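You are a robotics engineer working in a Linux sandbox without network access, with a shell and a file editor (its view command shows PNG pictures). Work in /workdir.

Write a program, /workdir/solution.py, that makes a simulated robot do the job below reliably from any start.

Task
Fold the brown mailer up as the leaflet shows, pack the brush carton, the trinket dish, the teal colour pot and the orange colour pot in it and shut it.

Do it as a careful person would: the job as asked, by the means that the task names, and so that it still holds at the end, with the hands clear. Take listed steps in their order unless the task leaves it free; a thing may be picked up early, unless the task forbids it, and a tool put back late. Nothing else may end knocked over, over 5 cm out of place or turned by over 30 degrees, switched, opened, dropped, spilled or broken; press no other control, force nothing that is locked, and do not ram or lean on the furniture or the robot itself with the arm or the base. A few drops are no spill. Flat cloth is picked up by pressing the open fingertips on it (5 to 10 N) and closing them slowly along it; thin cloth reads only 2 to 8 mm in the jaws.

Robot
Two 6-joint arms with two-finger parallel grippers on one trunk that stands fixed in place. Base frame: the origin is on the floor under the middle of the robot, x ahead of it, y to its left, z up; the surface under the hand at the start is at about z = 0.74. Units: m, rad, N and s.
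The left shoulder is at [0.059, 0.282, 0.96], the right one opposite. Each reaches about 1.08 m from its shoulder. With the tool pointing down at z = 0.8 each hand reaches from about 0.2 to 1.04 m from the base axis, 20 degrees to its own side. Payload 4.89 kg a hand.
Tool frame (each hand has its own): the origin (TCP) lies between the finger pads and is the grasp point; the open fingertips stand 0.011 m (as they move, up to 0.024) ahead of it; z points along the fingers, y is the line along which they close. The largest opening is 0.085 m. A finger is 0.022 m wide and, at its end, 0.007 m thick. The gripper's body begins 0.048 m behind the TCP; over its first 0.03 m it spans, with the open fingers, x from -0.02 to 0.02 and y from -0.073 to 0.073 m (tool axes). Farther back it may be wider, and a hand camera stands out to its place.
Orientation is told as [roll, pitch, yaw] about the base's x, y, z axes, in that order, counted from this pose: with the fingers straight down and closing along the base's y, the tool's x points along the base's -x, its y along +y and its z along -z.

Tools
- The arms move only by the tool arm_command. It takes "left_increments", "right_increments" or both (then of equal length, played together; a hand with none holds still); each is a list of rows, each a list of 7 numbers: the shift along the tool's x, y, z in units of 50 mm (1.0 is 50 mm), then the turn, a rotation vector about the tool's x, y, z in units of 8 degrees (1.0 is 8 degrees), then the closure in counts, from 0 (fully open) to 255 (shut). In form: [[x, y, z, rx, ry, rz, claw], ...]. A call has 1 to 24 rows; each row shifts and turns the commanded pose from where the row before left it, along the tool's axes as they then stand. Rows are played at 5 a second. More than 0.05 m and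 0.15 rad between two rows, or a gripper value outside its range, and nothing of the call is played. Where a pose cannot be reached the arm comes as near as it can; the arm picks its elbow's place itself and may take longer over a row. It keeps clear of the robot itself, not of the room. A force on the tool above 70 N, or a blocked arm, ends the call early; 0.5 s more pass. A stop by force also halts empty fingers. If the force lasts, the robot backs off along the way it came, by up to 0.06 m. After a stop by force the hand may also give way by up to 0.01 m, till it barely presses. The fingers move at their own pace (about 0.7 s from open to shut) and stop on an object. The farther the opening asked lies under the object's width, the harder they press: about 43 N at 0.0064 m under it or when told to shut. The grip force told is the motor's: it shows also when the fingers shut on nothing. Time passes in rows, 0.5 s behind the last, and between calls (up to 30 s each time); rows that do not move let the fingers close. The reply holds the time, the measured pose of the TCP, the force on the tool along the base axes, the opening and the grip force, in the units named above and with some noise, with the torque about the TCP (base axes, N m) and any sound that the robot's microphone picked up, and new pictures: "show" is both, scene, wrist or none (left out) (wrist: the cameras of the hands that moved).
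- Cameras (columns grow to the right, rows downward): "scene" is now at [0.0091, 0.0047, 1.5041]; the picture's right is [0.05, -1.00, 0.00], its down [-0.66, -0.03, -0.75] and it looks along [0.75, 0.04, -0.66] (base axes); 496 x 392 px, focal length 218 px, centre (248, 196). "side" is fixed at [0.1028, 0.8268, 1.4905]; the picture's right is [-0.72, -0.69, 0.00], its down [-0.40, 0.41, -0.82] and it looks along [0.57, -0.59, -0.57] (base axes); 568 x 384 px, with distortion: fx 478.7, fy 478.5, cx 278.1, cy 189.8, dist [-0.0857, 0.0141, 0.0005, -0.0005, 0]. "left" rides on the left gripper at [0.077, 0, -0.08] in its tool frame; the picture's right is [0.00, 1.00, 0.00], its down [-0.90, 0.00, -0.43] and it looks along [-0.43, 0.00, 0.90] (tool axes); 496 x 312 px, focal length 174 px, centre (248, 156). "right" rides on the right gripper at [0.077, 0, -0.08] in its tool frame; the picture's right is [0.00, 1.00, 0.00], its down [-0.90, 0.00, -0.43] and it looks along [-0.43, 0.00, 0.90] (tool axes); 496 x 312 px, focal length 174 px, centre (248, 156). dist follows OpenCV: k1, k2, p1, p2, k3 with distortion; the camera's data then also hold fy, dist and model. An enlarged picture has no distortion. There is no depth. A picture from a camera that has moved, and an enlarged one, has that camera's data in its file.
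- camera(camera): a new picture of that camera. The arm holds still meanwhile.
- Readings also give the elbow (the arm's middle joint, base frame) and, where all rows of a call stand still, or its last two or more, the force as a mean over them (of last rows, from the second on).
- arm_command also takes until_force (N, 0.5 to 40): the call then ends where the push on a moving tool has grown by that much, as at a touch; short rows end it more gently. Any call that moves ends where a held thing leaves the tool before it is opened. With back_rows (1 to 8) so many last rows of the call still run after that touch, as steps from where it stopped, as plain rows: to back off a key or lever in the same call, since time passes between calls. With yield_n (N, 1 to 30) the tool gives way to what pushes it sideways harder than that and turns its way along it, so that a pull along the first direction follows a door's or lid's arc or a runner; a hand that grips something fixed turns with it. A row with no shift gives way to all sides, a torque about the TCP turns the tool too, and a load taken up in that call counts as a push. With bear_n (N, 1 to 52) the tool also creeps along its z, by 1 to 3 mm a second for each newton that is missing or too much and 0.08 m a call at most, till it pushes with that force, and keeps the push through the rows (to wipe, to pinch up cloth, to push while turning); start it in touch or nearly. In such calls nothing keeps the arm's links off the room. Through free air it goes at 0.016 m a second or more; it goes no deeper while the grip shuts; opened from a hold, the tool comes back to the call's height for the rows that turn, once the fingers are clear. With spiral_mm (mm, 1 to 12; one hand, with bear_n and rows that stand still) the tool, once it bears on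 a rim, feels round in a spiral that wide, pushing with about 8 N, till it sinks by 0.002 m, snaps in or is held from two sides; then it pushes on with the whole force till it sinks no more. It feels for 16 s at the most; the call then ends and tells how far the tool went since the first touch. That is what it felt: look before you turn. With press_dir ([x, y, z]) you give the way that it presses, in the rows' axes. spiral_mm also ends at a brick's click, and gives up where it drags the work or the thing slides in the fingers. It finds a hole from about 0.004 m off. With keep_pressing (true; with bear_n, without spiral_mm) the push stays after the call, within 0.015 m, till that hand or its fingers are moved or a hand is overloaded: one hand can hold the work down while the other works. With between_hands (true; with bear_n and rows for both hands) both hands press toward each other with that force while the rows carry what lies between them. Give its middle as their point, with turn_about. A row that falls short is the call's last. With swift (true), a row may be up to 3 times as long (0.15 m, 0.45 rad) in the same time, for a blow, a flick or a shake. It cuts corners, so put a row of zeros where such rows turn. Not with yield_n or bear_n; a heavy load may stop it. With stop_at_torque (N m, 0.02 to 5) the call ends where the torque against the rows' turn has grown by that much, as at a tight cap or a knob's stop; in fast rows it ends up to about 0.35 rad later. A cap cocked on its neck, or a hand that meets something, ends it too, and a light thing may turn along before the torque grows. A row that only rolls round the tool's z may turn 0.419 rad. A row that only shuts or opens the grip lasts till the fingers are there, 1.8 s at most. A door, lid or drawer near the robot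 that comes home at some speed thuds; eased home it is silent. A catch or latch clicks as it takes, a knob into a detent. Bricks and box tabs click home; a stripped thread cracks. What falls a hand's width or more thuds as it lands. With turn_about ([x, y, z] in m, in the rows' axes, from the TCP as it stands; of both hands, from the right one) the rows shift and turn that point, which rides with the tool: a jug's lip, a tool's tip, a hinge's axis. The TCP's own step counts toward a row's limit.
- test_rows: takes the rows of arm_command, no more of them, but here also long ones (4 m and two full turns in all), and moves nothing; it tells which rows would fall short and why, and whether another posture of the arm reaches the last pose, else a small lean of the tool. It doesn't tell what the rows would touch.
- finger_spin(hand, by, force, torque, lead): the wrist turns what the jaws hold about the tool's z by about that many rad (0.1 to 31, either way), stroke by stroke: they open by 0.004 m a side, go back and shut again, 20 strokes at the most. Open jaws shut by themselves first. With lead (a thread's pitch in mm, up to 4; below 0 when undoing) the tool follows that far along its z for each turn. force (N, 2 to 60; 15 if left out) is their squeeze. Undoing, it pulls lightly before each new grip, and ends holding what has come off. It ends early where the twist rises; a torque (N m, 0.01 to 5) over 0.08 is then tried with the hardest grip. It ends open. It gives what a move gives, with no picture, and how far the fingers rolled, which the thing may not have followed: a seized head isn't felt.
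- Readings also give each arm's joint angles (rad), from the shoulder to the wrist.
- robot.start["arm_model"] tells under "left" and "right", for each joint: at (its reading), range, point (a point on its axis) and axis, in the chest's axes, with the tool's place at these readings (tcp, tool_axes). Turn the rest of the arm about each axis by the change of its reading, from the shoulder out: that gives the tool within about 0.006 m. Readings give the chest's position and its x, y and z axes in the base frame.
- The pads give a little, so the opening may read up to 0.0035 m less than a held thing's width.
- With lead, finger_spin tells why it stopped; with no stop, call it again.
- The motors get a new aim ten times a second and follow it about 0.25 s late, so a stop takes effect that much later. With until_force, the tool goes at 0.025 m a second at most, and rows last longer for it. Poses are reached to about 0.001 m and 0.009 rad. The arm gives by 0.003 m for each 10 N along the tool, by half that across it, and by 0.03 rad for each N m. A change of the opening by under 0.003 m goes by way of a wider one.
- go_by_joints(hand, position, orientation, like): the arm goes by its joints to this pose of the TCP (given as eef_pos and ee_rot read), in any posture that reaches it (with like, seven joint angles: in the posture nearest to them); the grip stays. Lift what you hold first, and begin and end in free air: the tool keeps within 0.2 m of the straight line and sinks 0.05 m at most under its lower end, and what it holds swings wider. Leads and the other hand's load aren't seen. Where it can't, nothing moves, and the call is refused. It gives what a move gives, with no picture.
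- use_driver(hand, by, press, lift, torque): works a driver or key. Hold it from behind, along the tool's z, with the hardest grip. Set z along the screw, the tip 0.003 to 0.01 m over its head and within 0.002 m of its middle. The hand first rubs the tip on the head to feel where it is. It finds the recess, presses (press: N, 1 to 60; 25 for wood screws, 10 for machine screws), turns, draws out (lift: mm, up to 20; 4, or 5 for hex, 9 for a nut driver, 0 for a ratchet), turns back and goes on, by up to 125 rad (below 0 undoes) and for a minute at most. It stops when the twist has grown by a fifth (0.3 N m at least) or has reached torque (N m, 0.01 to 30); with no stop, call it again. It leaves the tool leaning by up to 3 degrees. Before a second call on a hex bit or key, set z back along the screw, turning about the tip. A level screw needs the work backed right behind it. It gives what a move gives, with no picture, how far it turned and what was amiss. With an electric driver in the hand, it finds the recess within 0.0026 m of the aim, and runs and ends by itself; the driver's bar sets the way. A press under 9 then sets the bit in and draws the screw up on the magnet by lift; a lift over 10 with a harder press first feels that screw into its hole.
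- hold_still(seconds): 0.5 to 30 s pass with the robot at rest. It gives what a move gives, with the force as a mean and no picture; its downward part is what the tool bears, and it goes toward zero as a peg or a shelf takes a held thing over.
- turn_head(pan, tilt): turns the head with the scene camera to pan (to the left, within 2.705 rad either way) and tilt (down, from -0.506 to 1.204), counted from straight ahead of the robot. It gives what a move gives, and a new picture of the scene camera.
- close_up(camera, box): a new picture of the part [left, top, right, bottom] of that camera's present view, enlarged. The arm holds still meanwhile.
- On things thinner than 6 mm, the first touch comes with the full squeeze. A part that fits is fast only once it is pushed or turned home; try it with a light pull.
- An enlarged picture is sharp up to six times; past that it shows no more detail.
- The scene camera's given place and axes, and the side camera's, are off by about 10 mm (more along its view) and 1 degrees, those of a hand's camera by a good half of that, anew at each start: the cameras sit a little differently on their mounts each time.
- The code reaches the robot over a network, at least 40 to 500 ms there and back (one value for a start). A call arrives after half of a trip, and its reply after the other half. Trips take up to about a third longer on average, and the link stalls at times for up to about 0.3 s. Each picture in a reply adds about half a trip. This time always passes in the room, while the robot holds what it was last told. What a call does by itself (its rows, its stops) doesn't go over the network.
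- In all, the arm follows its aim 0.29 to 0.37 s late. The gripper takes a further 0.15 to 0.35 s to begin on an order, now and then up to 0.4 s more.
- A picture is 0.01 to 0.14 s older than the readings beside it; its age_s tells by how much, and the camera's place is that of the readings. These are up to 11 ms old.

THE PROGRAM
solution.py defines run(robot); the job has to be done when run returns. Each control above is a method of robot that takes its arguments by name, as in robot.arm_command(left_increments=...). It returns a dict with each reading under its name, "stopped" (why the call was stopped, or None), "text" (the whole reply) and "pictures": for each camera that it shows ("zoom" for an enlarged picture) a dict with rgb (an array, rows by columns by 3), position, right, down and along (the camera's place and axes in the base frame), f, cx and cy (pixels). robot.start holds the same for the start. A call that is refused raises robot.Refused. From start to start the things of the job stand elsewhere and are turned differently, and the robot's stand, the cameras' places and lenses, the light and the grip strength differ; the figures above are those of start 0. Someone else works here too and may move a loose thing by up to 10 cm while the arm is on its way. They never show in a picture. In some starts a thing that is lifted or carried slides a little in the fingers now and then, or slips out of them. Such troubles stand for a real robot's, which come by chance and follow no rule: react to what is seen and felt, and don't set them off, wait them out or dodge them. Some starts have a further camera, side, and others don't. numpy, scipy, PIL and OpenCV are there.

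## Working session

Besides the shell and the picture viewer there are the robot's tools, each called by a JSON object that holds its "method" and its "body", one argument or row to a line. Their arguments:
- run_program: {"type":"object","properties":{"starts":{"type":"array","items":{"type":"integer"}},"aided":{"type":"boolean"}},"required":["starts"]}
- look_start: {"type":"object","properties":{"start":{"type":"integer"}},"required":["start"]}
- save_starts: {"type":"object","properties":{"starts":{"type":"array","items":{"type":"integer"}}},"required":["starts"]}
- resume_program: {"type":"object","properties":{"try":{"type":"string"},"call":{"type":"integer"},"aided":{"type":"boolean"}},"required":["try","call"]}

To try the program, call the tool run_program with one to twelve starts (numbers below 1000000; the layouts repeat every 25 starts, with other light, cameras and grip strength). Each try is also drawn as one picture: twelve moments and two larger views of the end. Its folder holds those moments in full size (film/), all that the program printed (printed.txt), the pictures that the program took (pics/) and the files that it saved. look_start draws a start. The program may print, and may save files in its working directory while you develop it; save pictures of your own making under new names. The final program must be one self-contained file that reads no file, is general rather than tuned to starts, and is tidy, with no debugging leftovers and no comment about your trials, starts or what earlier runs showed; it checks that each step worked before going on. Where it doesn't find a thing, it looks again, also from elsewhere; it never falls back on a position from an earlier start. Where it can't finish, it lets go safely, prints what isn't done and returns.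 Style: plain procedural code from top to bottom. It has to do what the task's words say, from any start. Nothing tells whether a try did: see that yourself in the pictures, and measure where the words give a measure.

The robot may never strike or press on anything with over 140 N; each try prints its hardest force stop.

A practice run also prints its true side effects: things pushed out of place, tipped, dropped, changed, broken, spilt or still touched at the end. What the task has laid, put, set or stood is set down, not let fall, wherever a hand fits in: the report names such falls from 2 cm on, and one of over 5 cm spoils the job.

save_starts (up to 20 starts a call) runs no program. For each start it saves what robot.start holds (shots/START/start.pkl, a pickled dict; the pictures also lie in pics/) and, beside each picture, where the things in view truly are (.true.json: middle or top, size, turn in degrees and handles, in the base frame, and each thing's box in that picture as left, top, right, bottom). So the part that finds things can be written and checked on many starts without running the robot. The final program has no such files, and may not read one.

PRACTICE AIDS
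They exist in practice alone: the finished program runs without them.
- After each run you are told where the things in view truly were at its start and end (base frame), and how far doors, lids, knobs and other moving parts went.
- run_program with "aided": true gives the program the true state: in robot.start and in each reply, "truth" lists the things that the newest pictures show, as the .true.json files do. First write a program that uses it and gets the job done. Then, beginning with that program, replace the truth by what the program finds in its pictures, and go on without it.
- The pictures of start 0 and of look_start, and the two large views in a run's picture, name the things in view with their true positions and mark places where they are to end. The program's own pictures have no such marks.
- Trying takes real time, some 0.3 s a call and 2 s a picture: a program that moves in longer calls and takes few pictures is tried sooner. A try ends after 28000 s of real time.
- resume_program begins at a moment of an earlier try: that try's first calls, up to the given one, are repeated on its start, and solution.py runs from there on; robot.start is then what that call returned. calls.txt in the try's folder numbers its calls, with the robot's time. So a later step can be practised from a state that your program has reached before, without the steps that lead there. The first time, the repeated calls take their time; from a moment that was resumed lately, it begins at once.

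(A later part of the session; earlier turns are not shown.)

```bash
cd /workdir; cat dev/lib3.py
```

```text
import numpy as np, cv2, pickle
from scipy.spatial.transform import Rotation as Rot
np.set_printoptions(precision=1, suppress=True, linewidth=200)
R0 = np.diag([-1.0, 1.0, -1.0])
S = {}
HANDS=("left","right")
def rpy(r=0,p=0,y=0):
    return Rot.from_euler("xyz",[r,p,y],degrees=True).as_matrix()@R0
def measured(r,h):
    return (np.array(r[h+"_eef_pos"]),Rot.from_euler("xyz",r[h+"_ee_rot"]).as_matrix()@R0)
def note(r):
    if "left_eef_pos" in r: S["last"]=r
    if "truth" in r: S["truth"]=r["truth"]
    return r
def sync(hands=HANDS):
    for h in hands:
        p,R=measured(S["last"],h); f=R.T@np.array(S["last"][h+"_wrist_force"])
        if np.linalg.norm(f)>2.5: p=p-R@(f*[0.00015,0.00015,0.0003])
        S[h]=(p,R)
def init(robot,c=None,yaw=None):
    S["robot"]=robot; note(robot.start)
    if "left_eef_pos" not in robot.start: note(robot.hold_still(seconds=0.5))
    sync()
    S["grip"]={h:int(round(np.clip((0.085-S["last"][h+"_width"])/0.085*255,0,255))) for h in HANDS}
    if c is not None: setbox(c,yaw)
    else: boxtruth()
def setbox(c,yaw):
    S["c"]=np.array([c[0],c[1],0.74]); S["yaw"]=yaw; S["B"]=Rot.from_euler("z",yaw,degrees=True).as_matrix()
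def boxtruth():
    t=[t for t in S["truth"] if t["name"]=="brown mailer"][0]; setbox(t["centre"],t["yaw"])
def W(u,v,z): return S["c"]+S["B"]@np.array([u,v,z])/1000
def toB(p): return (np.array(p)-S["c"])@S["B"]*1000
def tiplen(g): return float(np.interp(g,[0,64,128,192,255],[10.8,17.5,21.5,23.5,23.9]))
def ori(spin=0,lean=0,toward=0):
    """spin: turn of the hand about the vertical from 'camera at the front'; lean: the wrist leans toward the box direction 'toward' (deg, 0=+u, 90=+v)"""
    a=np.radians(toward); ax=S["B"]@np.array([-np.sin(a),np.cos(a),0])
    return Rot.from_rotvec(ax*np.radians(lean)).as_matrix()@rpy(0,0,S["yaw"]+90+spin)
def tip(u,v,z,R,g=255,off=(0,0,0)):
    """pose with the fingertip point (plus tool offset in mm) at the box point"""
    return (W(u,v,z)-R@(np.array(off,float)+[0,0,tiplen(g)])/1000,R,g)
def rows_for(start,poses):
    p,R=start; rows=[]
    for q,Q,g in poses:
        rows.append([*(R.T@(q-p)/0.05),*(Rot.from_matrix(R.T@Q).as_rotvec()/np.radians(8)),float(g)])
        p,R=q,Q
    return [[float(x) for x in r] for r in rows]
def interp(a,b,n):
    rv=Rot.from_matrix(a[1].T@b[1]).as_rotvec()
    return [(a[0]+(b[0]-a[0])*k/n,a[1]@Rot.from_rotvec(rv*k/n).as_matrix(),b[2]) for k in range(1,n+1)]
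def go(step=40,turn=8,show=None,**kw):
    ways={h:kw.pop(h) for h in HANDS if h in kw}
    ways={h:(w if isinstance(w,list) else [w]) for h,w in ways.items()}
    m=max(len(w) for w in ways.values()); P={h:[] for h in ways}; cur={h:S[h] for h in ways}
    for k in range(m):
        n=1; goal={h:w[min(k,len(w)-1)] for h,w in ways.items()}
        for h,g in goal.items():
            n=max(n,np.linalg.norm(g[0]-cur[h][0])*1000/step,np.degrees(Rot.from_matrix(cur[h][1].T@g[1]).magnitude())/turn)
        n=int(np.ceil(n-1e-6))
        for h,g in goal.items():
            P[h]+=interp(cur[h],g,n); cur[h]=g
    n=len(next(iter(P.values())))
    for i in range(0,n,24):
        a={h+"_increments":rows_for(S[h],P[h][i:i+24]) for h in P}
        if show and i+24>=n: a["show"]=show
        r=note(S["robot"].arm_command(**a,**kw))
        for h in P:
            e=P[h][i:i+24][-1]; S[h]=e[:2]; S["grip"][h]=e[2]
        odd=[l for l in r["text"].split("\n") if any(w in l for w in ("reach","clear","short","sound","heard","click","thud","block","crack"))]
        if odd: print("  !!",odd)
        if r["stopped"] or any("short" in l or "reach" in l for l in odd):
            if "until_force" not in kw: print("  stopped",r["stopped"])
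            note(S["robot"].hold_still(seconds=0.5)); sync(P); break
    return r
def zoom(cam,P,half):
    if cam not in S.setdefault("cams",{}) or cam in HANDS: S["cams"][cam]=S["robot"].camera(camera=cam)["pictures"][cam]
    c=S["cams"][cam]
    d=np.array(P)-c["position"]; z=d@c["along"]
    u=c["cx"]+c["f"]*(d@c["right"])/z; v=c["cy"]+c["f"]*(d@c["down"])/z
    H,Wd=c["rgb"].shape[:2]; w=half/1000*c["f"]/z; h=w*H/Wd
    return note(S["robot"].close_up(camera=cam,box=[int(max(0,u-w)),int(max(0,v-h)),int(min(Wd,u+w)),int(min(H,v+h))]))
SHORT={"front wall":"F","back wall":"B","lid":"Lid","tuck flap":"Tk"}
for s in ("left","right"):
    for k,v in {"front ear":"fe","back ear":"be","outer wall":"ow","wall top":"wt","inner wall":"iw","lid wing":"wg"}.items(): SHORT[s+" "+k]=s[0].upper()+v
def ang():
    return {SHORT[t["name"].replace("brown mailer ","")]:t["now"] for t in S.get("truth",[]) if "moves" in t and "mailer" in t["name"]}
def brief(tag="",hands=HANDS):
    r=S["last"]; s=f"{tag} t{r['time_s']}"
    for h in hands:
        p,R=measured(r,h); s+=f" {h[0].upper()}{toB(p+R[:,2]*tiplen(S['grip'][h])/1000)} f{np.array(r.get(h+'_mean force',r[h+'_wrist_force']))@S['B']}"
    s+=" "+" ".join(f"{k}={v:.0f}" for k,v in sorted(ang().items()) if abs(v)>0.5)
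    for t in S.get("truth",[]):
        if t["name"]=="brown mailer":
            d=toB(t["centre"])
            if abs(d[0])+abs(d[1])>1.9 or abs(t["yaw"]-S["yaw"])>0.9 or t["tilt"]: s+=f" box{d} {t['yaw']-S['yaw']:.0f} tilt{t['tilt']}"
    print(s)
def look(tag,P=(0,0,30),half=170,cam="scene",hands=HANDS):
    zoom(cam,W(*P),half); brief(tag,hands)
def still(t=0.5): return note(S["robot"].hold_still(seconds=t))
SG={"left":1,"right":-1}
OTHER={"left":"right","right":"left"}
def O(h,cam=0,lean=0,az=0):
    """hand orientation in the hand's mirrored box frame: azimuth 0 outward, 90 toward the lid, -90 toward the front wall"""
    s=SG[h]; d=lambda a: S["B"]@np.array([s*np.cos(np.radians(a)),np.sin(np.radians(a)),0])
    x=d(cam); z=np.array([0,0,-1.0]); R=np.stack([x,np.cross(z,x),z],1)
    return Rot.from_rotvec(np.cross([0,0,1.0],d(az))*np.radians(lean)).as_matrix()@R
def P(h,U,v,z,cam=0,lean=0,az=0,g=255,off=(0,0,0)):
    return tip(SG[h]*U,v,z,O(h,cam,lean,az),g,(off[0],off[1]*SG[h],off[2]))
def up(h,dz,g=None): return (S[h][0]+[0,0,dz/1000],S[h][1],S["grip"][h] if g is None else g)
def arc(c,r,a): a=np.radians(a); return c[0]+r*np.cos(a),c[1]+r*np.sin(a)
def see(tag,P=(0,0,40),half=220,cam="scene",hands=HANDS): look(tag,P,half,cam,hands)
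def rebox():
    zoom("scene",W(0,0,20),220); boxtruth(); print("box",S["c"],S["yaw"])
PIV={"front wall":(0,-56),"back wall":(0,56),"left outer wall":(-90.8,0),"right outer wall":(90.8,0)}
def setbox(c,yaw):
    S["c"]=np.array([c[0],c[1],0.74]); S["yaw"]=yaw; S["B"]=Rot.from_euler("z",yaw,degrees=True).as_matrix()
    s=1 if np.sin(np.radians(yaw))>0 else -1; SG["left"],SG["right"]=s,-s
def rebox():
    zoom("scene",W(0,0,20),220); T={t["name"]:t for t in S["truth"]}
    m=T["brown mailer"]; A=[(0,0)]; Bp=[m["centre"][:2]]
    for k,p in PIV.items():
        if "brown mailer "+k in T: A.append(p); Bp.append(T["brown mailer "+k]["pivot"][:2])
    A=np.array(A)/1000; Bp=np.array(Bp); a=A-A.mean(0); b=Bp-Bp.mean(0); y0=np.radians(m["yaw"])
    z=((b[:,0]+1j*b[:,1])*(a[:,0]-1j*a[:,1])).sum()+0.004*np.exp(1j*y0); y=np.angle(z)
    c=Bp.mean(0)-np.array([[np.cos(y),-np.sin(y)],[np.sin(y),np.cos(y)]])@A.mean(0)
    setbox(c,np.degrees(y)); print("box",np.round(c*1000,1),round(np.degrees(y),1))
def hold(h,U,v,cam,lean,az,depth=11,high=110):
    go(**{h:[P(h,U,v,high,cam,lean,az),P(h,U,v,18,cam,lean,az)]})
    go(**{h:P(h,U,v,4-depth-3,cam,lean,az)},step=6)
def front_wall(h):
    o=OTHER[h]
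    go(**{o:P(o,15,25,110,0,25,20),h:P(h,24,-135,110,-90)})
    hold(o,15,25,0,25,20)
    def E(v,z,U=24,lean=0): return P(h,U,v,z,-90,lean,0,off=(-11,0,0))
    def A(t,r,U=24,lean=0): v,z=arc((-56,0.2),r,180-t); return E(v,z,U,lean)
    go(**{h:[E(-120,30),E(-117,6)]})
    go(**{h:[E(-116,0.2),E(-105,0.2)]},step=3); brief("pushed")
    go(**{h:[A(t,49) for t in np.arange(2.5,46,2.5)]}); see("45")
    go(**{h:[A(t,np.interp(t,[45,90],[49,42]),np.interp(t,[60,120],[24,50]),0) for t in np.arange(50,151,5)]}); still(4); see("150")
    go(**{h:[A(t,42,50) for t in np.arange(140,70,-10)]+[E(-85,80,50)]}); see("rel")
    go(**{o:[up(o,20),P(o,250,0,200,0,10,0)]})
def front_wall(h):
    o=OTHER[h]
    go(**{o:P(o,15,25,110,0,25,20),h:P(h,24,-135,110,-90)})
    hold(o,15,25,0,25,20)
    def E(v,z,U=24,lean=0): return P(h,U,v,z,-90,lean,-90,off=(-11,0,0))
    def A(t,r,U=24,lean=0): v,z=arc((-56,-0.3),r,180-t); return E(v,z,U,lean)
    go(**{h:[E(-120,30),E(-117,6)]})
    go(**{h:[E(-116,-0.3),E(-105,-0.3)]},step=3); brief("pushed")
    go(**{h:[A(t,49) for t in np.arange(2.5,46,2.5)]}); see("45")
    go(**{h:[E(-105,42),E(-125,35),E(-120,10,24,20)]}); see("let")
    go(**{h:[E(-108,9,24,20)]+[A(t,np.interp(t,[15,50],[50,42]),np.interp(t,[40,110],[24,50]),np.interp(t,[40,80],[20,0])) for t in np.arange(15,151,7.5)]}); still(3); see("150")
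    go(**{h:[A(t,42,50) for t in np.arange(140,70,-15)]+[E(-85,80,50)]}); see("rel")
    go(**{o:[up(o,20),P(o,250,0,200,0,10,0)]})
def lidpush(h,t):
    k=[20,90,105,120,135,145,160]
    r,l,U=(np.interp(t,k,a) for a in ([172,170,160,120,72,46,42],[65,60,50,35,20,10,5],[65,65,62,55,45,35,30]))
    v,z=arc((56,0),r,t); n=np.array([np.sin(np.radians(t)),-np.cos(np.radians(t))]); d=1+11*abs(n[0])+7*abs(n[1])*np.sin(np.radians(l))
    return P(h,U,v+n[0]*d,z+n[1]*d,-90,l,0)
def back_wall(h):
    """h pinches the front wall at U=50"""
    o=OTHER[h]
    def T(a,g=255):
        v,z=arc((56,0),114,180-a); l=30*a/63; r=np.radians(l)
        return P(h,50,v+12*np.sin(r),z+12*np.cos(r),0,l,90,g)
    go(**{o:P(o,60,82,100,0,25,0)}); hold(o,60,82,0,25,0,7,60)
    go(**{h:[T(a) for a in np.arange(7,64,7)]}); still(1); see("swung",(0,50,40))
    go(**{h:[T(a) for a in np.arange(56,27,-7)]}); go(**{o:[up(o,30),P(o,150,60,90,0,25,0)]})
    go(**{h:[T(a) for a in (21,14,7,0)],o:P(o,130,-12,60,0,35,0)})
    hold(o,130,-12,0,35,0,7,40)
    go(**{h:T(0,170)}); go(**{h:[P(h,50,-58,90,0,0,0,170),P(h,200,60,130,-90,10,0),P(h,160,225,90,-90,50,0),P(h,110,225,42,-90,65,0)]}); see("ready",(0,100,40))
    go(**{h:P(h,65,222,42,-90,65,0)},step=20); see("under",(0,100,40))
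    go(**{h:[lidpush(h,t) for t in np.arange(20,91,7)]}); see("90",(0,60,80))
    go(**{h:[lidpush(h,t) for t in np.arange(96,160,4.5)]}); still(8); see("150",(0,0,60))
    go(**{h:[lidpush(h,t) for t in np.arange(150,69,-10)]+[P(h,200,150,170,-90,40,0)]}); see("rel",(0,60,80))
def earpush(h,s,t,extra=0,r=33,z=12):
    """s=-1 front ear, +1 back ear"""
    a=np.radians(t); e=np.array([np.cos(a),-s*np.sin(a)]); n=np.array([np.sin(a),s*np.cos(a)])
    az=s*np.interp(t,[-35,0,45,90,165],[55,30,10,-5,-25] if s<0 else [48,25,3,-10,-25]); l=np.interp(t,[60,110],[40,40] if s<0 else [48,40])
    R=S["B"].T@O(h,-90,l,az); m=np.array([n[0]*SG[h],n[1],0]); d=1+11*abs(m@R[:,0])+7*abs(m@R[:,1])+extra
    U,v=np.array([88.3,s*57])+r*e+d*n
    return P(h,U,v,z,-90,l,az)
def ear(h,s,top=168):
    a=earpush(h,s,-30,10); hi=(a[0]-a[1][:,2]*0.06,a[1],255); hi2=(hi[0]+[0,0,0.07],a[1],255)
    go(**{h:[hi2,hi,a]})
    go(**{h:[earpush(h,s,t) for t in np.linspace(-30,top,21)]}); still(1); see(f"ear{s}",(SG[h]*90,0,30),120)
    b=earpush(h,s,75,5)
    go(**{h:[earpush(h,s,t) for t in np.linspace(top,85,6)]+[b,(b[0]-b[1][:,2]*0.06,b[1],255)]}); see("rel",(SG[h]*90,0,30),120)
def gcount(w): return int(round(np.interp(w,[0,85],[228,0])))
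def base_hold(h,depth=10): hold(h,25,-2,-45,15,-20,depth,130)
def side_lift(h):
    def E(U,z,lean=0): return P(h,U,0,z,0,lean,0,off=(-11,0,0))
    go(**{h:[E(218,100),E(214,20),E(213,6)]})
    go(**{h:[E(212,-0.3),E(197,-0.3)]},step=3); brief("pushed")
    go(**{h:[E(*arc((147.5,-0.3),49.5,t)) for t in np.arange(2.5,51,2.5)]}); see("lift",(SG[h]*130,0,20),120)
    go(**{h:[E(190,46),E(222,45)]}); see("let",(SG[h]*130,0,20),120)
def side_roll(h):
    c=(SG[h]*110,0,40)
    def F(U,z,lean,w,inner=False):
        return P(h,U,0,z,-90,lean,0,255 if w==0 else gcount(w),off=(0,-(w/2+(0 if inner else 7))*YS[h],0))
    YS={h:np.sign(O(h,-90)[:,1]@S["B"][:,0])}
    go(**{h:[F(215,45,20,0),F(212,9,30,0),F(193,9,30,0)]})
    go(**{h:[F(*arc((90.8,1),np.interp(t,[10,40],[101,95]),t),30,np.interp(t,[40,80],[0,36])) for t in np.arange(10,91,8)]}); see("up",c,120)
    go(**{h:[F(*arc((90,58),38,t),25,36) for t in np.arange(100,161,10)]}); see("160",c,120)
    go(**{h:[F(60,57,20,36,True)]}); see("flat",c,120)
    go(**{h:[F(59,45,15,35,True),F(61,33,10,33,True)]},step=6); see("down",c,120)
    go(**{h:[F(67,22,5,26,True),F(75,15,0,18,True)]},step=4); see("down2",c,120)
    go(**{h:[P(h,88.5,0,12,-90,0,0,gcount(12))]},step=2); see("near",c,120)
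    go(**{h:[P(h,88.5,0,12,-90,0,0,255)]}); print("width",S["last"][h+"_width"]); see("pinch",c,120)
    go(**{h:[P(h,88.5,0,12,-90,0,0,gcount(25))]}); go(**{h:up(h,90)}); see("off",c,120)

def free(hands=HANDS): still(0.5); sync(hands)
def refront(h,top=159):
    def A(t,r=42): return P(h,40,*arc((-56,-0.3),r,180-t),-90,0,0,off=(-11,0,0))
    go(**{h:[P(h,40,-110,130,-90),P(h,40,-100,45,-90),A(70)]})
    go(**{h:[A(t) for t in np.linspace(77,top,12)]}); still(8); see("front",(0,0,30),150)
    go(**{h:[A(t) for t in np.arange(150,70,-15)]+[P(h,40,-100,90,-90)]}); see("rel",(0,0,30),150)
def gcount(w): return int(round(255*(1-w/85)))
def side_raise(h):
    c=(SG[h]*110,0,40)
    def E(U,z,lean,v=-10): return P(h,U,v,z,0,lean,0,off=(-11,0,0))
    def C(U,z,lean): return P(h,U,-10,z,0,lean,0)
    go(**{h:[E(218,40,15),E(212,13,25),E(197,13,25)]})
    go(**{h:[E(*arc((90.8,1),np.interp(t,[10,40],[103,95]),t),np.interp(t,[10,60],[25,35])) for t in np.arange(10,91,8)]})
    go(**{h:[E(*arc((90,60),r,t),l) for t,r,l in ((105,33,35),(120,30,35),(135,26,35),(148,20,32))]}); see("over",c,120)
    go(**{h:[C(88,62,30)]},step=3); see("ridge",c,120)
    for z,l in ((58,30),(54,25),(51,15),(49,5),(46,0)):
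        go(**{h:[C(88-(58-z)*np.tan(np.radians(l))*0.6,z,l)]},step=2,turn=4); see("press",c,120)
    go(**{h:[C(88,66,10),C(120,85,20),C(170,90,20)]},step=15); see("free",c,120)
def side_close(h):
    c=(SG[h]*90,0,40); ys=np.sign(O(h,-90)[:,1]@S["B"][:,0])
    def F(U,z,lean,w,v=0): return P(h,U,v,z,-90,lean,0,gcount(w),off=(0,w/2*ys,0))
    go(**{h:[F(185,70,30,38),F(170,42,35,38)]})
    go(**{h:[F(92.5,45,35,38)]},step=10); see("in",c,120)
    go(**{h:[F(92.5,38,25,36),F(92.5,28,12,32),F(92.3,20,0,24)]},step=4,turn=4); see("down",c,120)
    for w in (16,10,6,2):
        go(**{h:[F(min(92.3,88.5+w/2),14,0,w)]},step=3); print(S["last"][h+"_width"]); see("close",c,120)
    go(**{h:F(105,16,0,33)}); see("open",c,120); go(**{h:F(105,25,0,70)}); go(**{h:up(h,80)}); see("off",c,120)
def side_click(h):
    c=(SG[h]*90,0,40)
    go(**{h:[P(h,88.5,-10,90),P(h,88.5,-10,62)]}); go(**{h:P(h,88.5,-10,51)},step=2); see("click",c,120); go(**{h:P(h,88.5,-10,120)})
def wall_hold(h):
    Q=lambda d,g:(lambda p:(p[0]-p[1][:,2]*d/1000,p[1],g))(P(h,46,-58.5,36,0,25,-9))
    go(**{h:[Q(110,gcount(24)),Q(30,gcount(24)),Q(0,gcount(24))]}); go(**{h:Q(0,255)}); print("width",S["last"][h+"_width"])
def wall_let(h):
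    p,R=S[h]; g=gcount(24); go(**{h:(p,R,g)}); go(**{h:[(p-R[:,2]*0.05,R,g),(p-R[:,2]*0.05+S["B"]@[SG[h]*0.08,-0.01,0.04],R,g)]})
def wingpush(h,t,extra=0,r=36,z=88,v0=62):
    a=np.radians(t); e=np.array([np.cos(a),-np.sin(a)]); n=np.array([np.sin(a),np.cos(a)])
    az=np.interp(t,[-35,0,45,90,165],[35,25,3,-10,-30]); l=50
    R=S["B"].T@O(h,-90,l,az); m=np.array([n[0]*SG[h],n[1],0]); d=1+11*abs(m@R[:,0])+7*abs(m@R[:,1])+extra
    U,v=np.array([82.2,v0])+r*e+d*n
    return P(h,U,v,z,-90,l,az)
def wing(h,top=135):
    c=(SG[h]*60,50,100)
    a=wingpush(h,0,10); hi=(a[0]-a[1][:,2]*0.06,a[1],255)
    go(**{h:[P(h,210,40,150,-90,40,10),hi,a]})
    for t0,t1 in ((0,30),(30,70),(70,110),(110,top)):
        go(**{h:[wingpush(h,t) for t in np.linspace(t0,t1,6)]}); see(f"wing{t1}",c,170)
    b=wingpush(h,50,8)
    go(**{h:[wingpush(h,t) for t in np.linspace(top,60,6)]+[b,(b[0]-b[1][:,2]*0.06,b[1],255)]}); see("rel",c,170)
HINGE=np.array([59.8,55.3])
def ridge(th): a=np.radians(th); return HINGE+109.4*np.array([-np.sin(a),np.cos(a)])
def tuckgrip(h,th,tau,g=255,r=22,U=35):
    a=np.radians(th+tau); v,z=ridge(th)+r*np.array([-np.sin(a),np.cos(a)]); p=P(h,U,v,z,0,th+tau,-90)
    return (p[0],p[1],g)
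def tuck(h):
    c=(0,40,130); g=gcount(40)
    go(**{h:[tuckgrip(h,-4,4,g,85),tuckgrip(h,-4,4,g)]}); go(**{h:tuckgrip(h,-4,4)}); print("width",S["last"][h+"_width"]); see("gripped",c,190)
    go(**{h:[tuckgrip(h,np.interp(t,[0,95],[-4,-12]),t) for t in np.linspace(5,50,7)]}); see("50",c,190)
    go(**{h:[tuckgrip(h,np.interp(t,[0,95],[-4,-12]),t) for t in np.linspace(56,95,7)]}); see("95",c,190)
    go(**{h:[tuckgrip(h,np.interp(t,[55,95],[-4,-12]),t) for t in np.linspace(88,55,6)]}); see("55",c,190)
    go(**{h:tuckgrip(h,-4,55,g)}); go(**{h:tuckgrip(h,-4,55,g,80)}); see("rel",c,190)
def straddle(h,th,tau,rt,rl,lean=None,U=0):
    """inner edge of the near fingertip on the tuck flap, of the far one on the lid"""
    a,b=np.radians(th+tau),np.radians(th); K=ridge(th)
    A=K+rt*np.array([-np.sin(a),np.cos(a)])+np.array([np.cos(a),np.sin(a)]); Bk=K+rl*np.array([np.sin(b),-np.cos(b)])+np.array([np.cos(b),np.sin(b)])
    d=Bk-A; w=np.hypot(*d); l=np.degrees(np.arctan2(d[1],d[0])) if lean is None else lean
    v,z=A+w/2*np.array([np.cos(np.radians(l)),np.sin(np.radians(l))])
    return P(h,U,v,z,0,l,-90,gcount(w))
def lay(h,U,v,half,cam,tilt,az,grip,g,gap=1.0):
    """pose that sets an item (gripped with the tips 'grip' mm over its underside) on the floor, tipped about one bottom edge"""
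    R=O(h,cam,tilt,az); d=S["B"]@np.array([SG[h]*np.cos(np.radians(az)),np.sin(np.radians(az)),0]); t=np.radians(tilt)
    edge=W(SG[h]*U,v,2+gap)+d*half/1000; mid=edge+(-d*np.cos(t)+np.array([0,0,np.sin(t)]))*half/1000
    return (mid-R[:,2]*(grip+tiplen(g))/1000,R,g)
def rot(ax,deg): return Rot.from_rotvec(np.array(ax,float)*np.radians(deg)).as_matrix()
def grasp(o,R,pitch,grip,g,back=0):
    """o, R: underside middle and axes of the item, x toward the hand's camera; pitch leans the wrist toward the camera"""
    T=R@rot((0,1,0),pitch)@np.diag([1.0,-1,-1])
    return (o+R[:,2]*grip/1000-T[:,2]*(tiplen(g)+back)/1000,T,g)
def spot(h,U,v,half,cam,tilt,az,gap=1.0):
    d=lambda a:S["B"]@np.array([SG[h]*np.cos(np.radians(a)),np.sin(np.radians(a)),0])
    Q=rot(np.cross([0,0,1.0],d(az)),tilt); x=d(cam); R=Q@np.stack([x,np.cross([0,0,1.0],x),[0,0,1.0]],1)
    edge=W(SG[h]*U,v,2+gap)+d(az)*half/1000
    return edge-Q@d(az)*half/1000,R
def pack(h,c,camyaw,width,pitch,grip,U,v,cam,tilt,az):
    o=np.array([c[0],c[1],0.74]); R=rot((0,0,1),camyaw); g=gcount(width+20); gs=gcount(width-8)
    rz=lambda p,dz:(p[0]+[0,0,dz/1000],p[1],p[2])
    go(**{h:[rz(grasp(o,R,pitch,grip,g),110),rz(grasp(o,R,pitch,grip,g),25)]}); S["robot"].camera(camera=h)
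    p=grasp(o,R,pitch,grip,gcount(width)); go(**{h:(p[0],p[1],g)},step=15); go(**{h:(p[0],p[1],gs)}); w=S["last"][h+"_width"]*1000; print("width",w)
    go(**{h:rz((p[0],p[1],gs),85)}); r=still(1); print("load",r[h+"_mean force"]); S["robot"].camera(camera=h)
    o,R=spot(h,U,v,width/2,cam,tilt,az); q=grasp(o,R,pitch,grip,gcount(width)); q=(q[0],q[1],gs)
    go(**{h:[P(h,215,-25,85,cam,15,-90,gs),(W(SG[h]*U*0.5,min(v,0)-10,112),q[1],gs),rz(q,50),rz(q,12)]},step=25); go(**{h:q},step=4); see("down",(0,0,30),130)
    g=gcount(w+9); go(**{h:(q[0],q[1],g)}); go(**{h:[rz((q[0],q[1],g),25),(W(SG[h]*U*0.5,min(v,0)-10,112),q[1],g)]},step=20)
    go(**{h:P(h,230,-25,110,-90,10,0,g)}); see("placed",(0,0,30),130)
    print([(t["name"],toB(t["centre"]).round(0).tolist(),round(t["yaw"]-S["yaw"]),t["tilt"]) for t in S["truth"] if t["name"] in("colour pot","brush carton","trinket dish") and abs(toB(t["centre"])[0])<95])
def straddle(h,th,tau,rt,rl=40,lean=None,w=None,U=0):
    a,b=np.radians(th+tau),np.radians(th); K=ridge(th)
    A=K+rt*np.array([-np.sin(a),np.cos(a)])+np.array([np.cos(a),np.sin(a)]); Bk=K+rl*np.array([np.sin(b),-np.cos(b)])+np.array([np.cos(b),np.sin(b)])
    d=Bk-A; w=np.hypot(*d) if w is None else w; l=np.degrees(np.arctan2(d[1],d[0])) if lean is None else lean
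    v,z=A+w/2*np.array([np.cos(np.radians(l)),np.sin(np.radians(l))])
    return P(h,U,v,z,0,l,-90,gcount(w))
def tuck(h):
    c=(0,40,130); g=gcount(40)
    go(**{h:[tuckgrip(h,-4,4,g,85),tuckgrip(h,-4,4,g)]}); go(**{h:tuckgrip(h,-4,4)}); print("width",S["last"][h+"_width"])
    go(**{h:[tuckgrip(h,np.interp(t,[0,105],[-4,-14]),t) for t in np.linspace(5,105,15)]}); see("105",c,190)
    go(**{h:[tuckgrip(h,np.interp(t,[55,105],[-4,-14]),t) for t in np.linspace(98,57,7)]})
    go(**{h:tuckgrip(h,-4,57,g)}); go(**{h:tuckgrip(h,-4,57,g,80)}); see("rel",c,190)
def wingpush(h,t,extra=0,r=36,z=88,v0=62):
    a=np.radians(t); e=np.array([np.cos(a),-np.sin(a)]); n=np.array([np.sin(a),np.cos(a)])
    az=np.interp(t,[-35,0,45,90,175],[35,25,3,-10,-35]); l=50
    R=S["B"].T@O(h,-90,l,az); m=np.array([n[0]*SG[h],n[1],0]); d=1+11*abs(m@R[:,0])+7*abs(m@R[:,1])+extra
    U,v=np.array([82.2,v0])+r*e+d*n
    return P(h,U,v,z,-90,l,az)
def wing(h,top=178):
    c=(SG[h]*60,50,100)
    a=wingpush(h,0,10); hi=(a[0]-a[1][:,2]*0.06,a[1],255)
    go(**{h:[P(h,210,40,150,-90,40,10),hi,a]})
    go(**{h:[wingpush(h,t) for t in np.linspace(0,top,22)]}); still(3); see("wing",c,170)
    b=wingpush(h,70,8)
    go(**{h:[wingpush(h,t) for t in np.linspace(top,80,7)]+[b,(b[0]-b[1][:,2]*0.06,b[1],255)]}); see("rel",c,170)
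def shut(h):
    c=(0,20,90); p=straddle(h,-5,55,24,0,0,70)
    go(**{h:[(p[0]+[0,0,0.05],p[1],p[2]),(p[0]+[0,0,0.012],p[1],p[2])]})
    go(**{h:[straddle(h,-3,70,28,0,0,70),straddle(h,0,92,32,0,0,70)]},step=10); see("down",c,190)
    wall_let(OTHER[h])
    for a in ((15,92,33,0,-5,65),(30,92,33,0,-15,60),(40,93,33,42),(50,96,31,41),(60,100,29,39),(66,100,27,38),(71,98,24,36),(76,96,19,34)):
        go(**{h:straddle(h,*a)},step=10); see(str(a[:2]),c,190)
    go(**{h:up(h,0,gcount(60))}); go(**{h:up(h,60)}); see("off",c,190)
def brief(tag="",hands=HANDS):
    r=S["last"]; s=f"{tag} t{r['time_s']}"
    for h in hands:
        p,R=measured(r,h); s+=f" {h[0].upper()}{toB(p+R[:,2]*tiplen(S['grip'][h])/1000)} f{np.array(r.get(h+'_mean force',r[h+'_wrist_force']))@S['B']}"
    s+=" "+" ".join(f"{k}={v:.0f}" for k,v in sorted(ang().items()) if abs(v)>0.5 and (k in("B","Lid","Tk","Lwg","Rwg") or abs(v-90)>1.6))
    for t in S.get("truth",[]):
        if t["name"]=="brown mailer":
            d=toB(t["centre"])
            if abs(d[0])+abs(d[1])>2.9 or abs(t["yaw"]-S["yaw"])>1.5 or t["tilt"]: s+=f" box{d} {t['yaw']-S['yaw']:.0f} tilt{t['tilt']}"
    print(s)
def backstop(h):
    Q=lambda U,v,z:P(h,U,v,z,-60,50,30)
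    go(**{h:[P(h,200,0,130,-30,35,10),Q(150,100,90),Q(15,90,26)]}); go(**{h:Q(10,70,24)},step=6)
```

```bash
cd /workdir; cat dev/vis.py dev/d35.py dev/t11.py dev/geo.py dev/kin.py; cat dev/mont.py dev/lay.py
```

```text
import sys,time; sys.path.insert(0,'/workdir/dev')
from d35 import *
for f in ('p1','p2'): exec(open(f'/workdir/dev/{f}.py').read())
np.set_printoptions(precision=2,suppress=True,linewidth=200)
def reset(): state.update(table=740.0,folds={},mounts={c:np.zeros(6) for c in ('scene','left','right')})
def views_of(d):
    h='left'; V=[]; seat={}
    for e in d:
        if e['tag'].startswith('cal_'): h=e['tag'][4:]
        V.append(as_view(e['pic'],'scene' if e['tag'] in('scene','tile') else h))
        if e['meas']:
            p,R,_=e['meas']; v=V[-1]; o,t=seat.setdefault(h,(R.T@(v['position']-p),R.T@v['axes'])); v.update(position=p+R@o,axes=R@t)
    return V
def overlay(v,sc=1,reach=2):
    im=np.ascontiguousarray(np.uint8(np.clip(v['rgb'][:,:,::-1]*200,0,255))); im=cv2.resize(im,None,fx=sc,fy=sc,interpolation=cv2.INTER_CUBIC)
    for o in panel_outlines(state['box'],state['folds']): cv2.polylines(im,[np.int32(np.clip(project(v,o)*sc-.5,-2000,2000)*16)],True,(255,0,0),1,cv2.LINE_AA,4)
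    for p in match_edges(v,reach)[1]: cv2.circle(im,tuple(np.int32((p*sc-.5)*16)),20,(0,200,0),-1,cv2.LINE_AA,4)
    return im
import pickle,numpy as np,cv2,sys
STARTS=[1,3,5,6,7,9,10,11,13,14,15,16]
def D(k): return pickle.load(open(f'/workdir/runs/035_start{k}/data.pkl','rb'))
def grid(ims,cols,f='/workdir/view/m.png'):
    H=max(i.shape[0] for i in ims); W=max(i.shape[1] for i in ims)
    ims=[cv2.copyMakeBorder(i if i.ndim==3 else cv2.cvtColor(i,cv2.COLOR_GRAY2BGR),0,H-i.shape[0],0,W-i.shape[1],0) for i in ims]
    while len(ims)%cols: ims.append(ims[0]*0)
    cv2.imwrite(f,np.vstack([np.hstack(ims[i:i+cols]) for i in range(0,len(ims),cols)]))
def bgr(p): return np.ascontiguousarray(p['rgb'][:,:,::-1])
if __name__=='__main__':
    d=D(int(sys.argv[1])); grid([bgr(e['pic']) for e in d],4); print([(e['tag'],e['pic']['rgb'].shape,round(e['pic']['f'])) for e in d]); print(d[0]['pic'].keys())
exec(open('/workdir/dev/vis.py').read())
C=pickle.load(open('/workdir/dev/cal35.pkl','rb')); ims=[]
np.set_printoptions(precision=1)
for k in STARTS:
    reset(); d=D(k); V=views_of(d); state['box'],state['mounts']=C[k]; s=f"{k}"; t0=time.time(); state['items']={}
    T=[t for t in d[0]['truth'] if t['name'] in('brush carton','trinket dish','colour pot')]
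    for n in ITEMS:
        p=spot_item(n,V[1:4],(580,-560),(1080,560))
        if p is None: s+=f" | {n} none"; continue
        state['items'][n]=p
        j=np.argmin([np.linalg.norm(np.array(t['centre'][:2])*1000-p[:2]) for t in T]); c=np.r_[np.array(T[j]['centre'][:2])*1000,T[j]['yaw']]
        v=V[dict(zip(range(4),(8,9,14,15)))[j]]; q=spot_item(n,[v],p[:2]-90,p[:2]+90)
        f=lambda p:'none' if p is None else str(np.r_[p[:2]-c[:2],wrap(p[2]-c[2],180)][:3 if 'cart' in n else 2])
        s+=f" | {f(p)}{f(q)}"
    state['edge']=table_edge(V[1:4]); print(s,state['edge'])
    im=np.uint8(np.clip(from_above(V[1:4],plane((560,-600),(1140,600),2.5,0))[...,::-1]*200,0,255))
    for x,y in clutter(V[1:4]): im[min(231,int((x-560)/2.5)),int((y+600)/2.5)]=(0,0,255)
    ims.append(im[::-1,::-1])
grid(ims,3)
"""offline clearance model: gripper point cloud against the mailer's panels (box frame, mm)"""
import numpy as np, cv2
from scipy.spatial.transform import Rotation as Rot
exec(open('/workdir/dev/lib3.py').read())
setbox((0.70,0.0),-90)
def boxpts(x0,x1,y0,y1,z0,z1,d=4):
    g=[np.linspace(a,b,max(2,int(abs(b-a)/d)+1)) for a,b in ((x0,x1),(y0,y1),(z0,z1))]
    X=np.stack(np.meshgrid(*g,indexing='ij'),-1)
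    m=np.ones(X.shape[:3],bool); m[1:-1,1:-1,1:-1]=False; return X[m]
def bar(a,b,r,hx):
    return np.vstack([[[x,p[0]+r*np.cos(t),p[1]+r*np.sin(t)] for x in np.linspace(-hx,hx,5) for t in np.arange(8)*np.pi/4] for p in np.linspace(a,b,14)])
def cyl(r,z0,z1): return np.array([[r*np.cos(t),r*np.sin(t),z] for z in np.arange(z0,z1,8) for t in np.arange(28)*np.pi/14])
_c={}
def cloud(g):
    if g in _c: return _c[g]
    w=max(0,85*(1-g/255))/2; tipz=tiplen(g); parts={}
    ph=np.arcsin(np.clip((w-4.7)/57.15,-1,1)); drv=np.radians(46)*(1-w/42.5)
    pad=[];link=[]
    for s in (1,-1):
        pad.append(boxpts(-11,11,s*w,s*(w+7),tipz-25,tipz,3))
        j=(w+7.5,tipz-44.5); k=(w+25.5,tipz-51); d=(30.6+31.8*np.cos(drv-0.13),-83.7+31.8*np.sin(drv-0.13))
        f=lambda p:np.array([s*p[0],p[1]])
        link+=[bar(f((w+4,tipz-20)),f(k),4.5,12),bar(f(k),f(d),5,13.5),bar(f(d),f((30.6,-83.5)),6,12),bar(f(j),f((13.2,-77.5)),5.5,19.5)]
    parts={"pad":np.vstack(pad),"link":np.vstack(link),"palm":boxpts(-20,20,-36,36,-78,-48,6),"body":cyl(37.5,-150,-78),"wrist":cyl(46,-290,-150),"cam":boxpts(45,95,-15,15,-112,-74,6),"lump":boxpts(-58,-35,-18,18,-135,-92,6)}
    _c[g]=parts; return parts
def arcpts(c,r,a0,a1): return [(c[0]+r*np.cos(a),c[1]+r*np.sin(a)) for a in np.radians(np.linspace(a0,a1,6))]
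def panels(A):
    """A: angles by short name; returns name -> (outline, R, t)"""
    def hinge(par,p,ax,a):
        R,t=par; Q=Rot.from_rotvec(np.array(ax,float)*np.radians(a)).as_matrix(); p=np.array([*p,1.0]); return R@Q,t+R@(p-Q@p)
    I=(np.eye(3),np.zeros(3)); g=lambda k:A.get(k,A.get(k[1:],0) if len(k)==3 and k[0] in "LR" and k!="Lid" else 0)
    rect=lambda u0,u1,v0,v1:[(u0,v0),(u1,v0),(u1,v1),(u0,v1)]
    F=hinge(I,(0,-56),(-1,0,0),g("F")); B=hinge(I,(0,56),(1,0,0),g("B")); L=hinge(B,(0,110.4),(1,0,0),g("Lid")); T=hinge(L,(0,219.8),(1,0,0),g("Tk"))
    out={"base":(rect(-90.8,90.8,-56,56),*I),"F":(rect(-88.3,88.3,-109.8,-56),*F),"B":(rect(-88.3,88.3,56,110.4),*B),"Lid":(rect(-82.2,82.2,110.4,219.8),*L),
      "Tk":([(-78,219.8),(78,219.8)]+arcpts((60,249),18,0,90)+arcpts((-60,249),18,90,180),*T)}
    ear=np.array([(88.3,57.3),(136,57.3),(140.8,62),(140.8,92.5),(116,106.3),(88.3,108.3)]); wing=np.array(arcpts((82.5,158),46,-90,0)+[(128.5,198.5),(82.5,214.5)])
    for n,s in (("R",1),("L",-1)):
        m=lambda o,t=1:np.array(o)*[s,t]; ax=(0,-s,0)
        out[n+"fe"]=(m(ear,-1),*hinge(F,(s*88.3,0),ax,g(n+"fe"))); out[n+"be"]=(m(ear),*hinge(B,(s*88.3,0),ax,g(n+"be")))
        out[n+"wg"]=(m(wing),*hinge(L,(s*82.2,0),ax,g(n+"wg")))
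        ow=hinge(I,(s*90.8,0),ax,g(n+"ow")); wt=hinge(ow,(s*144.9,0),ax,g(n+"wt")); iw=hinge(wt,(s*149.4,0),ax,g(n+"iw"))
        out[n+"ow"]=(m(rect(90.8,149.4,-56.8,56.8)),*ow); out[n+"iw"]=(m([(149.4,-53.8),(202.5,-50.2),(202.5,50.2),(149.4,53.8)]),*iw)
    return out
def pdist(X,o):
    o=np.array(o,float); a=o[None]; b=np.roll(o,-1,0)[None]; p=X[:,None,:2]; e=b-a
    t=np.clip(((p-a)*e).sum(-1)/np.maximum((e*e).sum(-1),1e-9),0,1); d=np.linalg.norm(p-a-t[...,None]*e,axis=-1).min(1)
    cr=e[...,0]*(p-a)[...,1]-e[...,1]*(p-a)[...,0]; ins=(cr>=-1e-6).all(1)|(cr<=1e-6).all(1)
    return np.hypot(np.where(ins,0,d),X[:,2]-1)-1
def hand(pose):
    p,R,g=pose; return {k:toB(p+X@R.T/1000) for k,X in cloud(g).items()}
def clear(pose,A,lim=8,other=None):
    H=hand(pose); out=[]
    for n,(o,R,t) in panels(A).items():
        ds={k:pdist((X-t)@R,o).min() for k,X in H.items()}
        out+=[f"{n}/{k}:{d:.0f}" for k,d in ds.items() if d<lim]
    out+=[f"table/{k}:{X[:,2].min():.0f}" for k,X in H.items() if X[:,2].min()<(25 if k!="pad" else 0)]
    if other is not None:
        from scipy.spatial import cKDTree
        d=cKDTree(np.vstack(list(hand(other).values()))).query(np.vstack(list(H.values())))[0].min()
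        if d<30: out.append(f"hands:{d:.0f}")
    return " ".join(out)
def draw(poses,A,f='/workdir/view/g.png'):
    im=np.full((520,1500,3),255,np.uint8)
    for i,(a,b) in enumerate(((0,2),(1,2),(0,1))):
        px=lambda X:np.int32(np.stack([250+500*i+X[:,a]*1.1,(420 if b==2 else 300)-X[:,b]*1.1],1))
        for n,(o,R,t) in panels(A).items(): cv2.polylines(im,[px(np.c_[o,np.ones(len(o))]@R.T+t)],True,(0,90,180),1)
        for q in poses:
            for X in hand(q).values():
                for u,v in px(X):
                    if 0<=u<1500 and 0<=v<520: im[v,u]=0
    cv2.imwrite(f,im)
import pickle,numpy as np
from scipy.spatial.transform import Rotation as Rot
M=pickle.load(open('/workdir/shots/0/start.pkl','rb'))['arm_model']
J=[0,1,3,4,5,6]
def fk(h,q):
    m=M[h]; R=np.eye(3); t=np.zeros(3); P=[];A=[]
    for k,j in enumerate(J):
        a=np.array(m['axis'][j]); a/=np.linalg.norm(a); p=np.array(m['point'][j])
        P.append(R@p+t+[0,0,.96]); A.append(R@a)
        Q=Rot.from_rotvec(a*(q[k]-m['at'][j])).as_matrix()
        t=t+R@(p-Q@p); R=R@Q
    return R@np.array(m['tcp'])+t+[0,0,.96],R@np.array(m['tool_axes']).T,np.array(P),np.array(A)
def ik(h,p,R,q=None):
    m=M[h]; q=np.array([m['at'][j] for j in J]) if q is None else q.copy()
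    lo,hi=np.array([m['range'][j] for j in J]).T
    for i in range(80):
        x,Q,P,A=fk(h,q); e=np.r_[p-x,0.25*Rot.from_matrix(R@Q.T).as_rotvec()]
        if np.linalg.norm(e)<1e-4: break
        Jm=np.vstack([np.cross(A,x-P).T,0.25*A.T])
        d=np.linalg.solve(Jm.T@Jm+1e-4*np.eye(6),Jm.T@e)
        q=np.clip(q+d*min(1,0.3/np.abs(d).max()),lo,hi)
    return q,np.linalg.norm(e)
if __name__=='__main__':
    R0=np.diag([-1.,1,-1])
    for z in (0.764,0.9):
      for pitch in (20,0,-20,-40):
        out=[]
        for y in (-0.1,0,0.1,0.2,0.3,0.4):
            q=None;best=None
            for x in np.arange(0.6,1.2,0.01):
                q,e=ik('left',np.array([x,y,z]),Rot.from_euler('y',pitch,degrees=True).as_matrix()@R0,q)
                if e<5e-4: best=round(x,2)
                elif best: break
            out.append(float(best or 0))
        print(z,pitch,out)
import sys,glob,cv2,numpy as np,os
# usage: mont.py run cols scale pattern...
run=sorted(glob.glob(f'/workdir/runs/{sys.argv[1]}*'))[-1] if sys.argv[1]!='last' else sorted(glob.glob('/workdir/runs/*'))[-1]
cols=int(sys.argv[2]); sc=float(sys.argv[3]); fs=[]
for p in sys.argv[4:]: fs+=sorted(glob.glob(f'{run}/pics/{p}*.png') or glob.glob(f'{run}/{p}*.png'))
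ims=[]
for f in fs:
    im=cv2.imread(f); im=cv2.resize(im,None,fx=sc,fy=sc,interpolation=cv2.INTER_AREA if sc<1 else cv2.INTER_CUBIC)
    cv2.putText(im,os.path.basename(f)[:-4],(3,14),0,0.5,(0,0,255),1); ims.append(im)
H=max(i.shape[0] for i in ims); W=max(i.shape[1] for i in ims)
ims=[cv2.copyMakeBorder(i,0,H-i.shape[0],0,W-i.shape[1],0) for i in ims]
while len(ims)%cols: ims.append(ims[0]*0)
cv2.imwrite('/workdir/view/m.png',np.vstack([np.hstack(ims[i:i+cols]) for i in range(0,len(ims),cols)]))
print(run,len(fs))
import json,glob,numpy as np,cv2,pickle
def things(n):
    T=[]
    for f in sorted(glob.glob(f'/workdir/shots/{n}/pics/*.true.json')):
        j=json.load(open(f)); j=j if isinstance(j,list) else j['things']
        for t in j:
            k=(t['name'],tuple(t.get('centre',t.get('top',[0]))))
            if k not in [x[0] for x in T]: T.append((k,t))
    return [t for k,t in T]
half=[(0,-109.8),(88.3,-109.8),(116,-106.3),(140.8,-92.5),(140.8,-57),(149,-54),(202,-50),(202,50),(149,54),(140.8,57),(140.8,92.5),(116,106.3),(88,110),(112,122),(128.5,158),(128.5,198.5),(82,215),(78,220),(78,255),(66,267),(0,267)]
OUT=np.array(half+[(-u,v) for u,v in half[::-1]])/1000
if __name__=="__main__":
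    ims=[]
    for n in range(20):
        im=np.full((270,400,3),255,np.uint8); px=lambda p:np.int32(np.stack([200-np.array(p)[...,1]*330,270-(np.array(p)[...,0]-0.45)*330],-1))
        for x in (0.6,0.7,0.8,0.9,1.0,1.1): cv2.line(im,(0,int(270-(x-0.45)*330)),(400,int(270-(x-0.45)*330)),(225,225,225))
        for y in np.arange(-.5,.6,.1): cv2.line(im,(int(200-y*330),0),(int(200-y*330),270),(225,225,225) if abs(y)>.01 else (150,150,150))
        s=""
        for t in things(n):
            if 'centre' not in t or 'size' not in t: continue
            a=np.radians(t.get('yaw',0)); R=np.array([[np.cos(a),-np.sin(a)],[np.sin(a),np.cos(a)]]); c=np.array(t['centre'][:2])
            if t['name']=='brown mailer': cv2.polylines(im,[px(OUT@R.T+c)],True,(0,90,180),2); s=f"{n}: {c} {t['yaw']}"
            elif 'mailer' not in t['name']:
                col={'brush carton':(0,160,0),'trinket dish':(200,0,200),'colour pot':(0,0,255)}.get(t['name'],(90,90,90))
                cv2.fillPoly(im,[px(np.array([[1,1],[1,-1],[-1,-1],[-1,1]])*np.array(t['size'][:2])/2@R.T+c)],col)
        cv2.putText(im,s,(3,14),0,0.5,(0,0,0),1); cv2.rectangle(im,(0,0),(399,269),0); ims.append(im)
    cv2.imwrite('/workdir/view/m.png',np.vstack([np.hstack(ims[i:i+4]) for i in range(0,20,4)]))
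```

```bash
cd /workdir; ls runs; ls shots | head -40; for r in runs/0{17,18,19,2*,3[0-4]}_start0; do ls $r | tr '\n' ' '; echo; done | head -5; tail -n 40 solution.py; nproc
```

```text
002_start0
003_start0
004_start0
005_start0
006_start0
007_start0
008_start0
009_start7
010_start7
011_start0
012_start0
013_start0
014_start0
015_start0
016_start0
017_start0
018_start0
019_start0
020_start0
021_start0
022_start0
023_start0
024_start0
025_start0
026_start0
027_start0
028_start0
029_start0
030_start0
031_start0
032_start0
033_start0
034_start0
035_start1
035_start10
035_start11
035_start13
035_start14
035_start15
035_start16
035_start3
035_start5
035_start6
035_start7
035_start9
036_start10
037_start0
037_start6
0
1
10
11
12
13
14
15
16
17
18
19
2
3
4
5
6
7
8
9
calls.txt film film.png pics printed.txt solution.py 
calls.txt film film.png pics printed.txt solution.py 
calls.txt film film.png pics printed.txt solution.py 
calls.txt film film.png pics printed.txt solution.py 
calls.txt film film.png pics printed.txt solution.py 
        matches = [match_edges(view, reach) for view in views]
        for _ in range(3):
            weights = 1 / np.sqrt(1 + (edge_errors() / (reach / 4)) ** 2)
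            errors = misfit(numbers)
            slopes = np.stack([misfit(numbers + nudge) - errors for nudge in np.diag(spread) * 1e-3], axis=1) * 1e3
            numbers = numbers - spread * np.linalg.lstsq(slopes, errors, rcond=None)[0]
            adopt(numbers)
    return (abs(edge_errors()) < 1.5).sum() / max(1, sum(match[3] for match in matches))


def spot_blank(views):
    """The rough place of the flat blank, from the patch of card colour on the table."""
    points = plane((300, -700), (1400, 700), 5, 1)
    card = is_card(from_above(views, points)).astype(np.float32) - 0.5
    best = -np.inf
    for heading in range(-180, 180, 5):
        shape = np.zeros((113, 113), np.float32)
        for outline in panel_outlines((0, 0, heading), {}):
            cv2.fillPoly(shape, [np.int32((outline[:, 1::-1] / 5 + 56) * 16)], 1, shift=4)
        _, score, _, (column, row) = cv2.minMaxLoc(cv2.matchTemplate(card, shape, cv2.TM_CCORR) / shape.sum())
        if score > best:
            best, state["box"] = score, np.append(points[row + 56, column + 56, :2], heading)
    return best + 0.5

def run(robot):
    np.set_printoptions(precision=1,suppress=True,linewidth=200)
    state.update(robot=robot,clicks=0,table=740.); note(robot.start); take_readings_as_aim()
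    h="left"; move("right",aside("right"))
    A=tip_pose(np.array([700.,100,800]),hand_axes(90)); move(h,A)
    def rep(tag):
        p,R,_=state[h]; m=measured(h); return f" {tag}{m[0]-p}"
    for name,d in (("x",X),("y",Y),("z",Z)):
        s=name
        for k in (-20,0,1,2,4,20,0,-1,-2,-4):
            move(h,(A[0]+d*k,A[1],0),step=10); s+=rep(k)
        print(s)
    s="fast"
    for d in (X,-X,Y,-Y,Z):
        move(h,(A[0]+d*100,A[1],0),A); s+=rep("")
    print(s)
2
```

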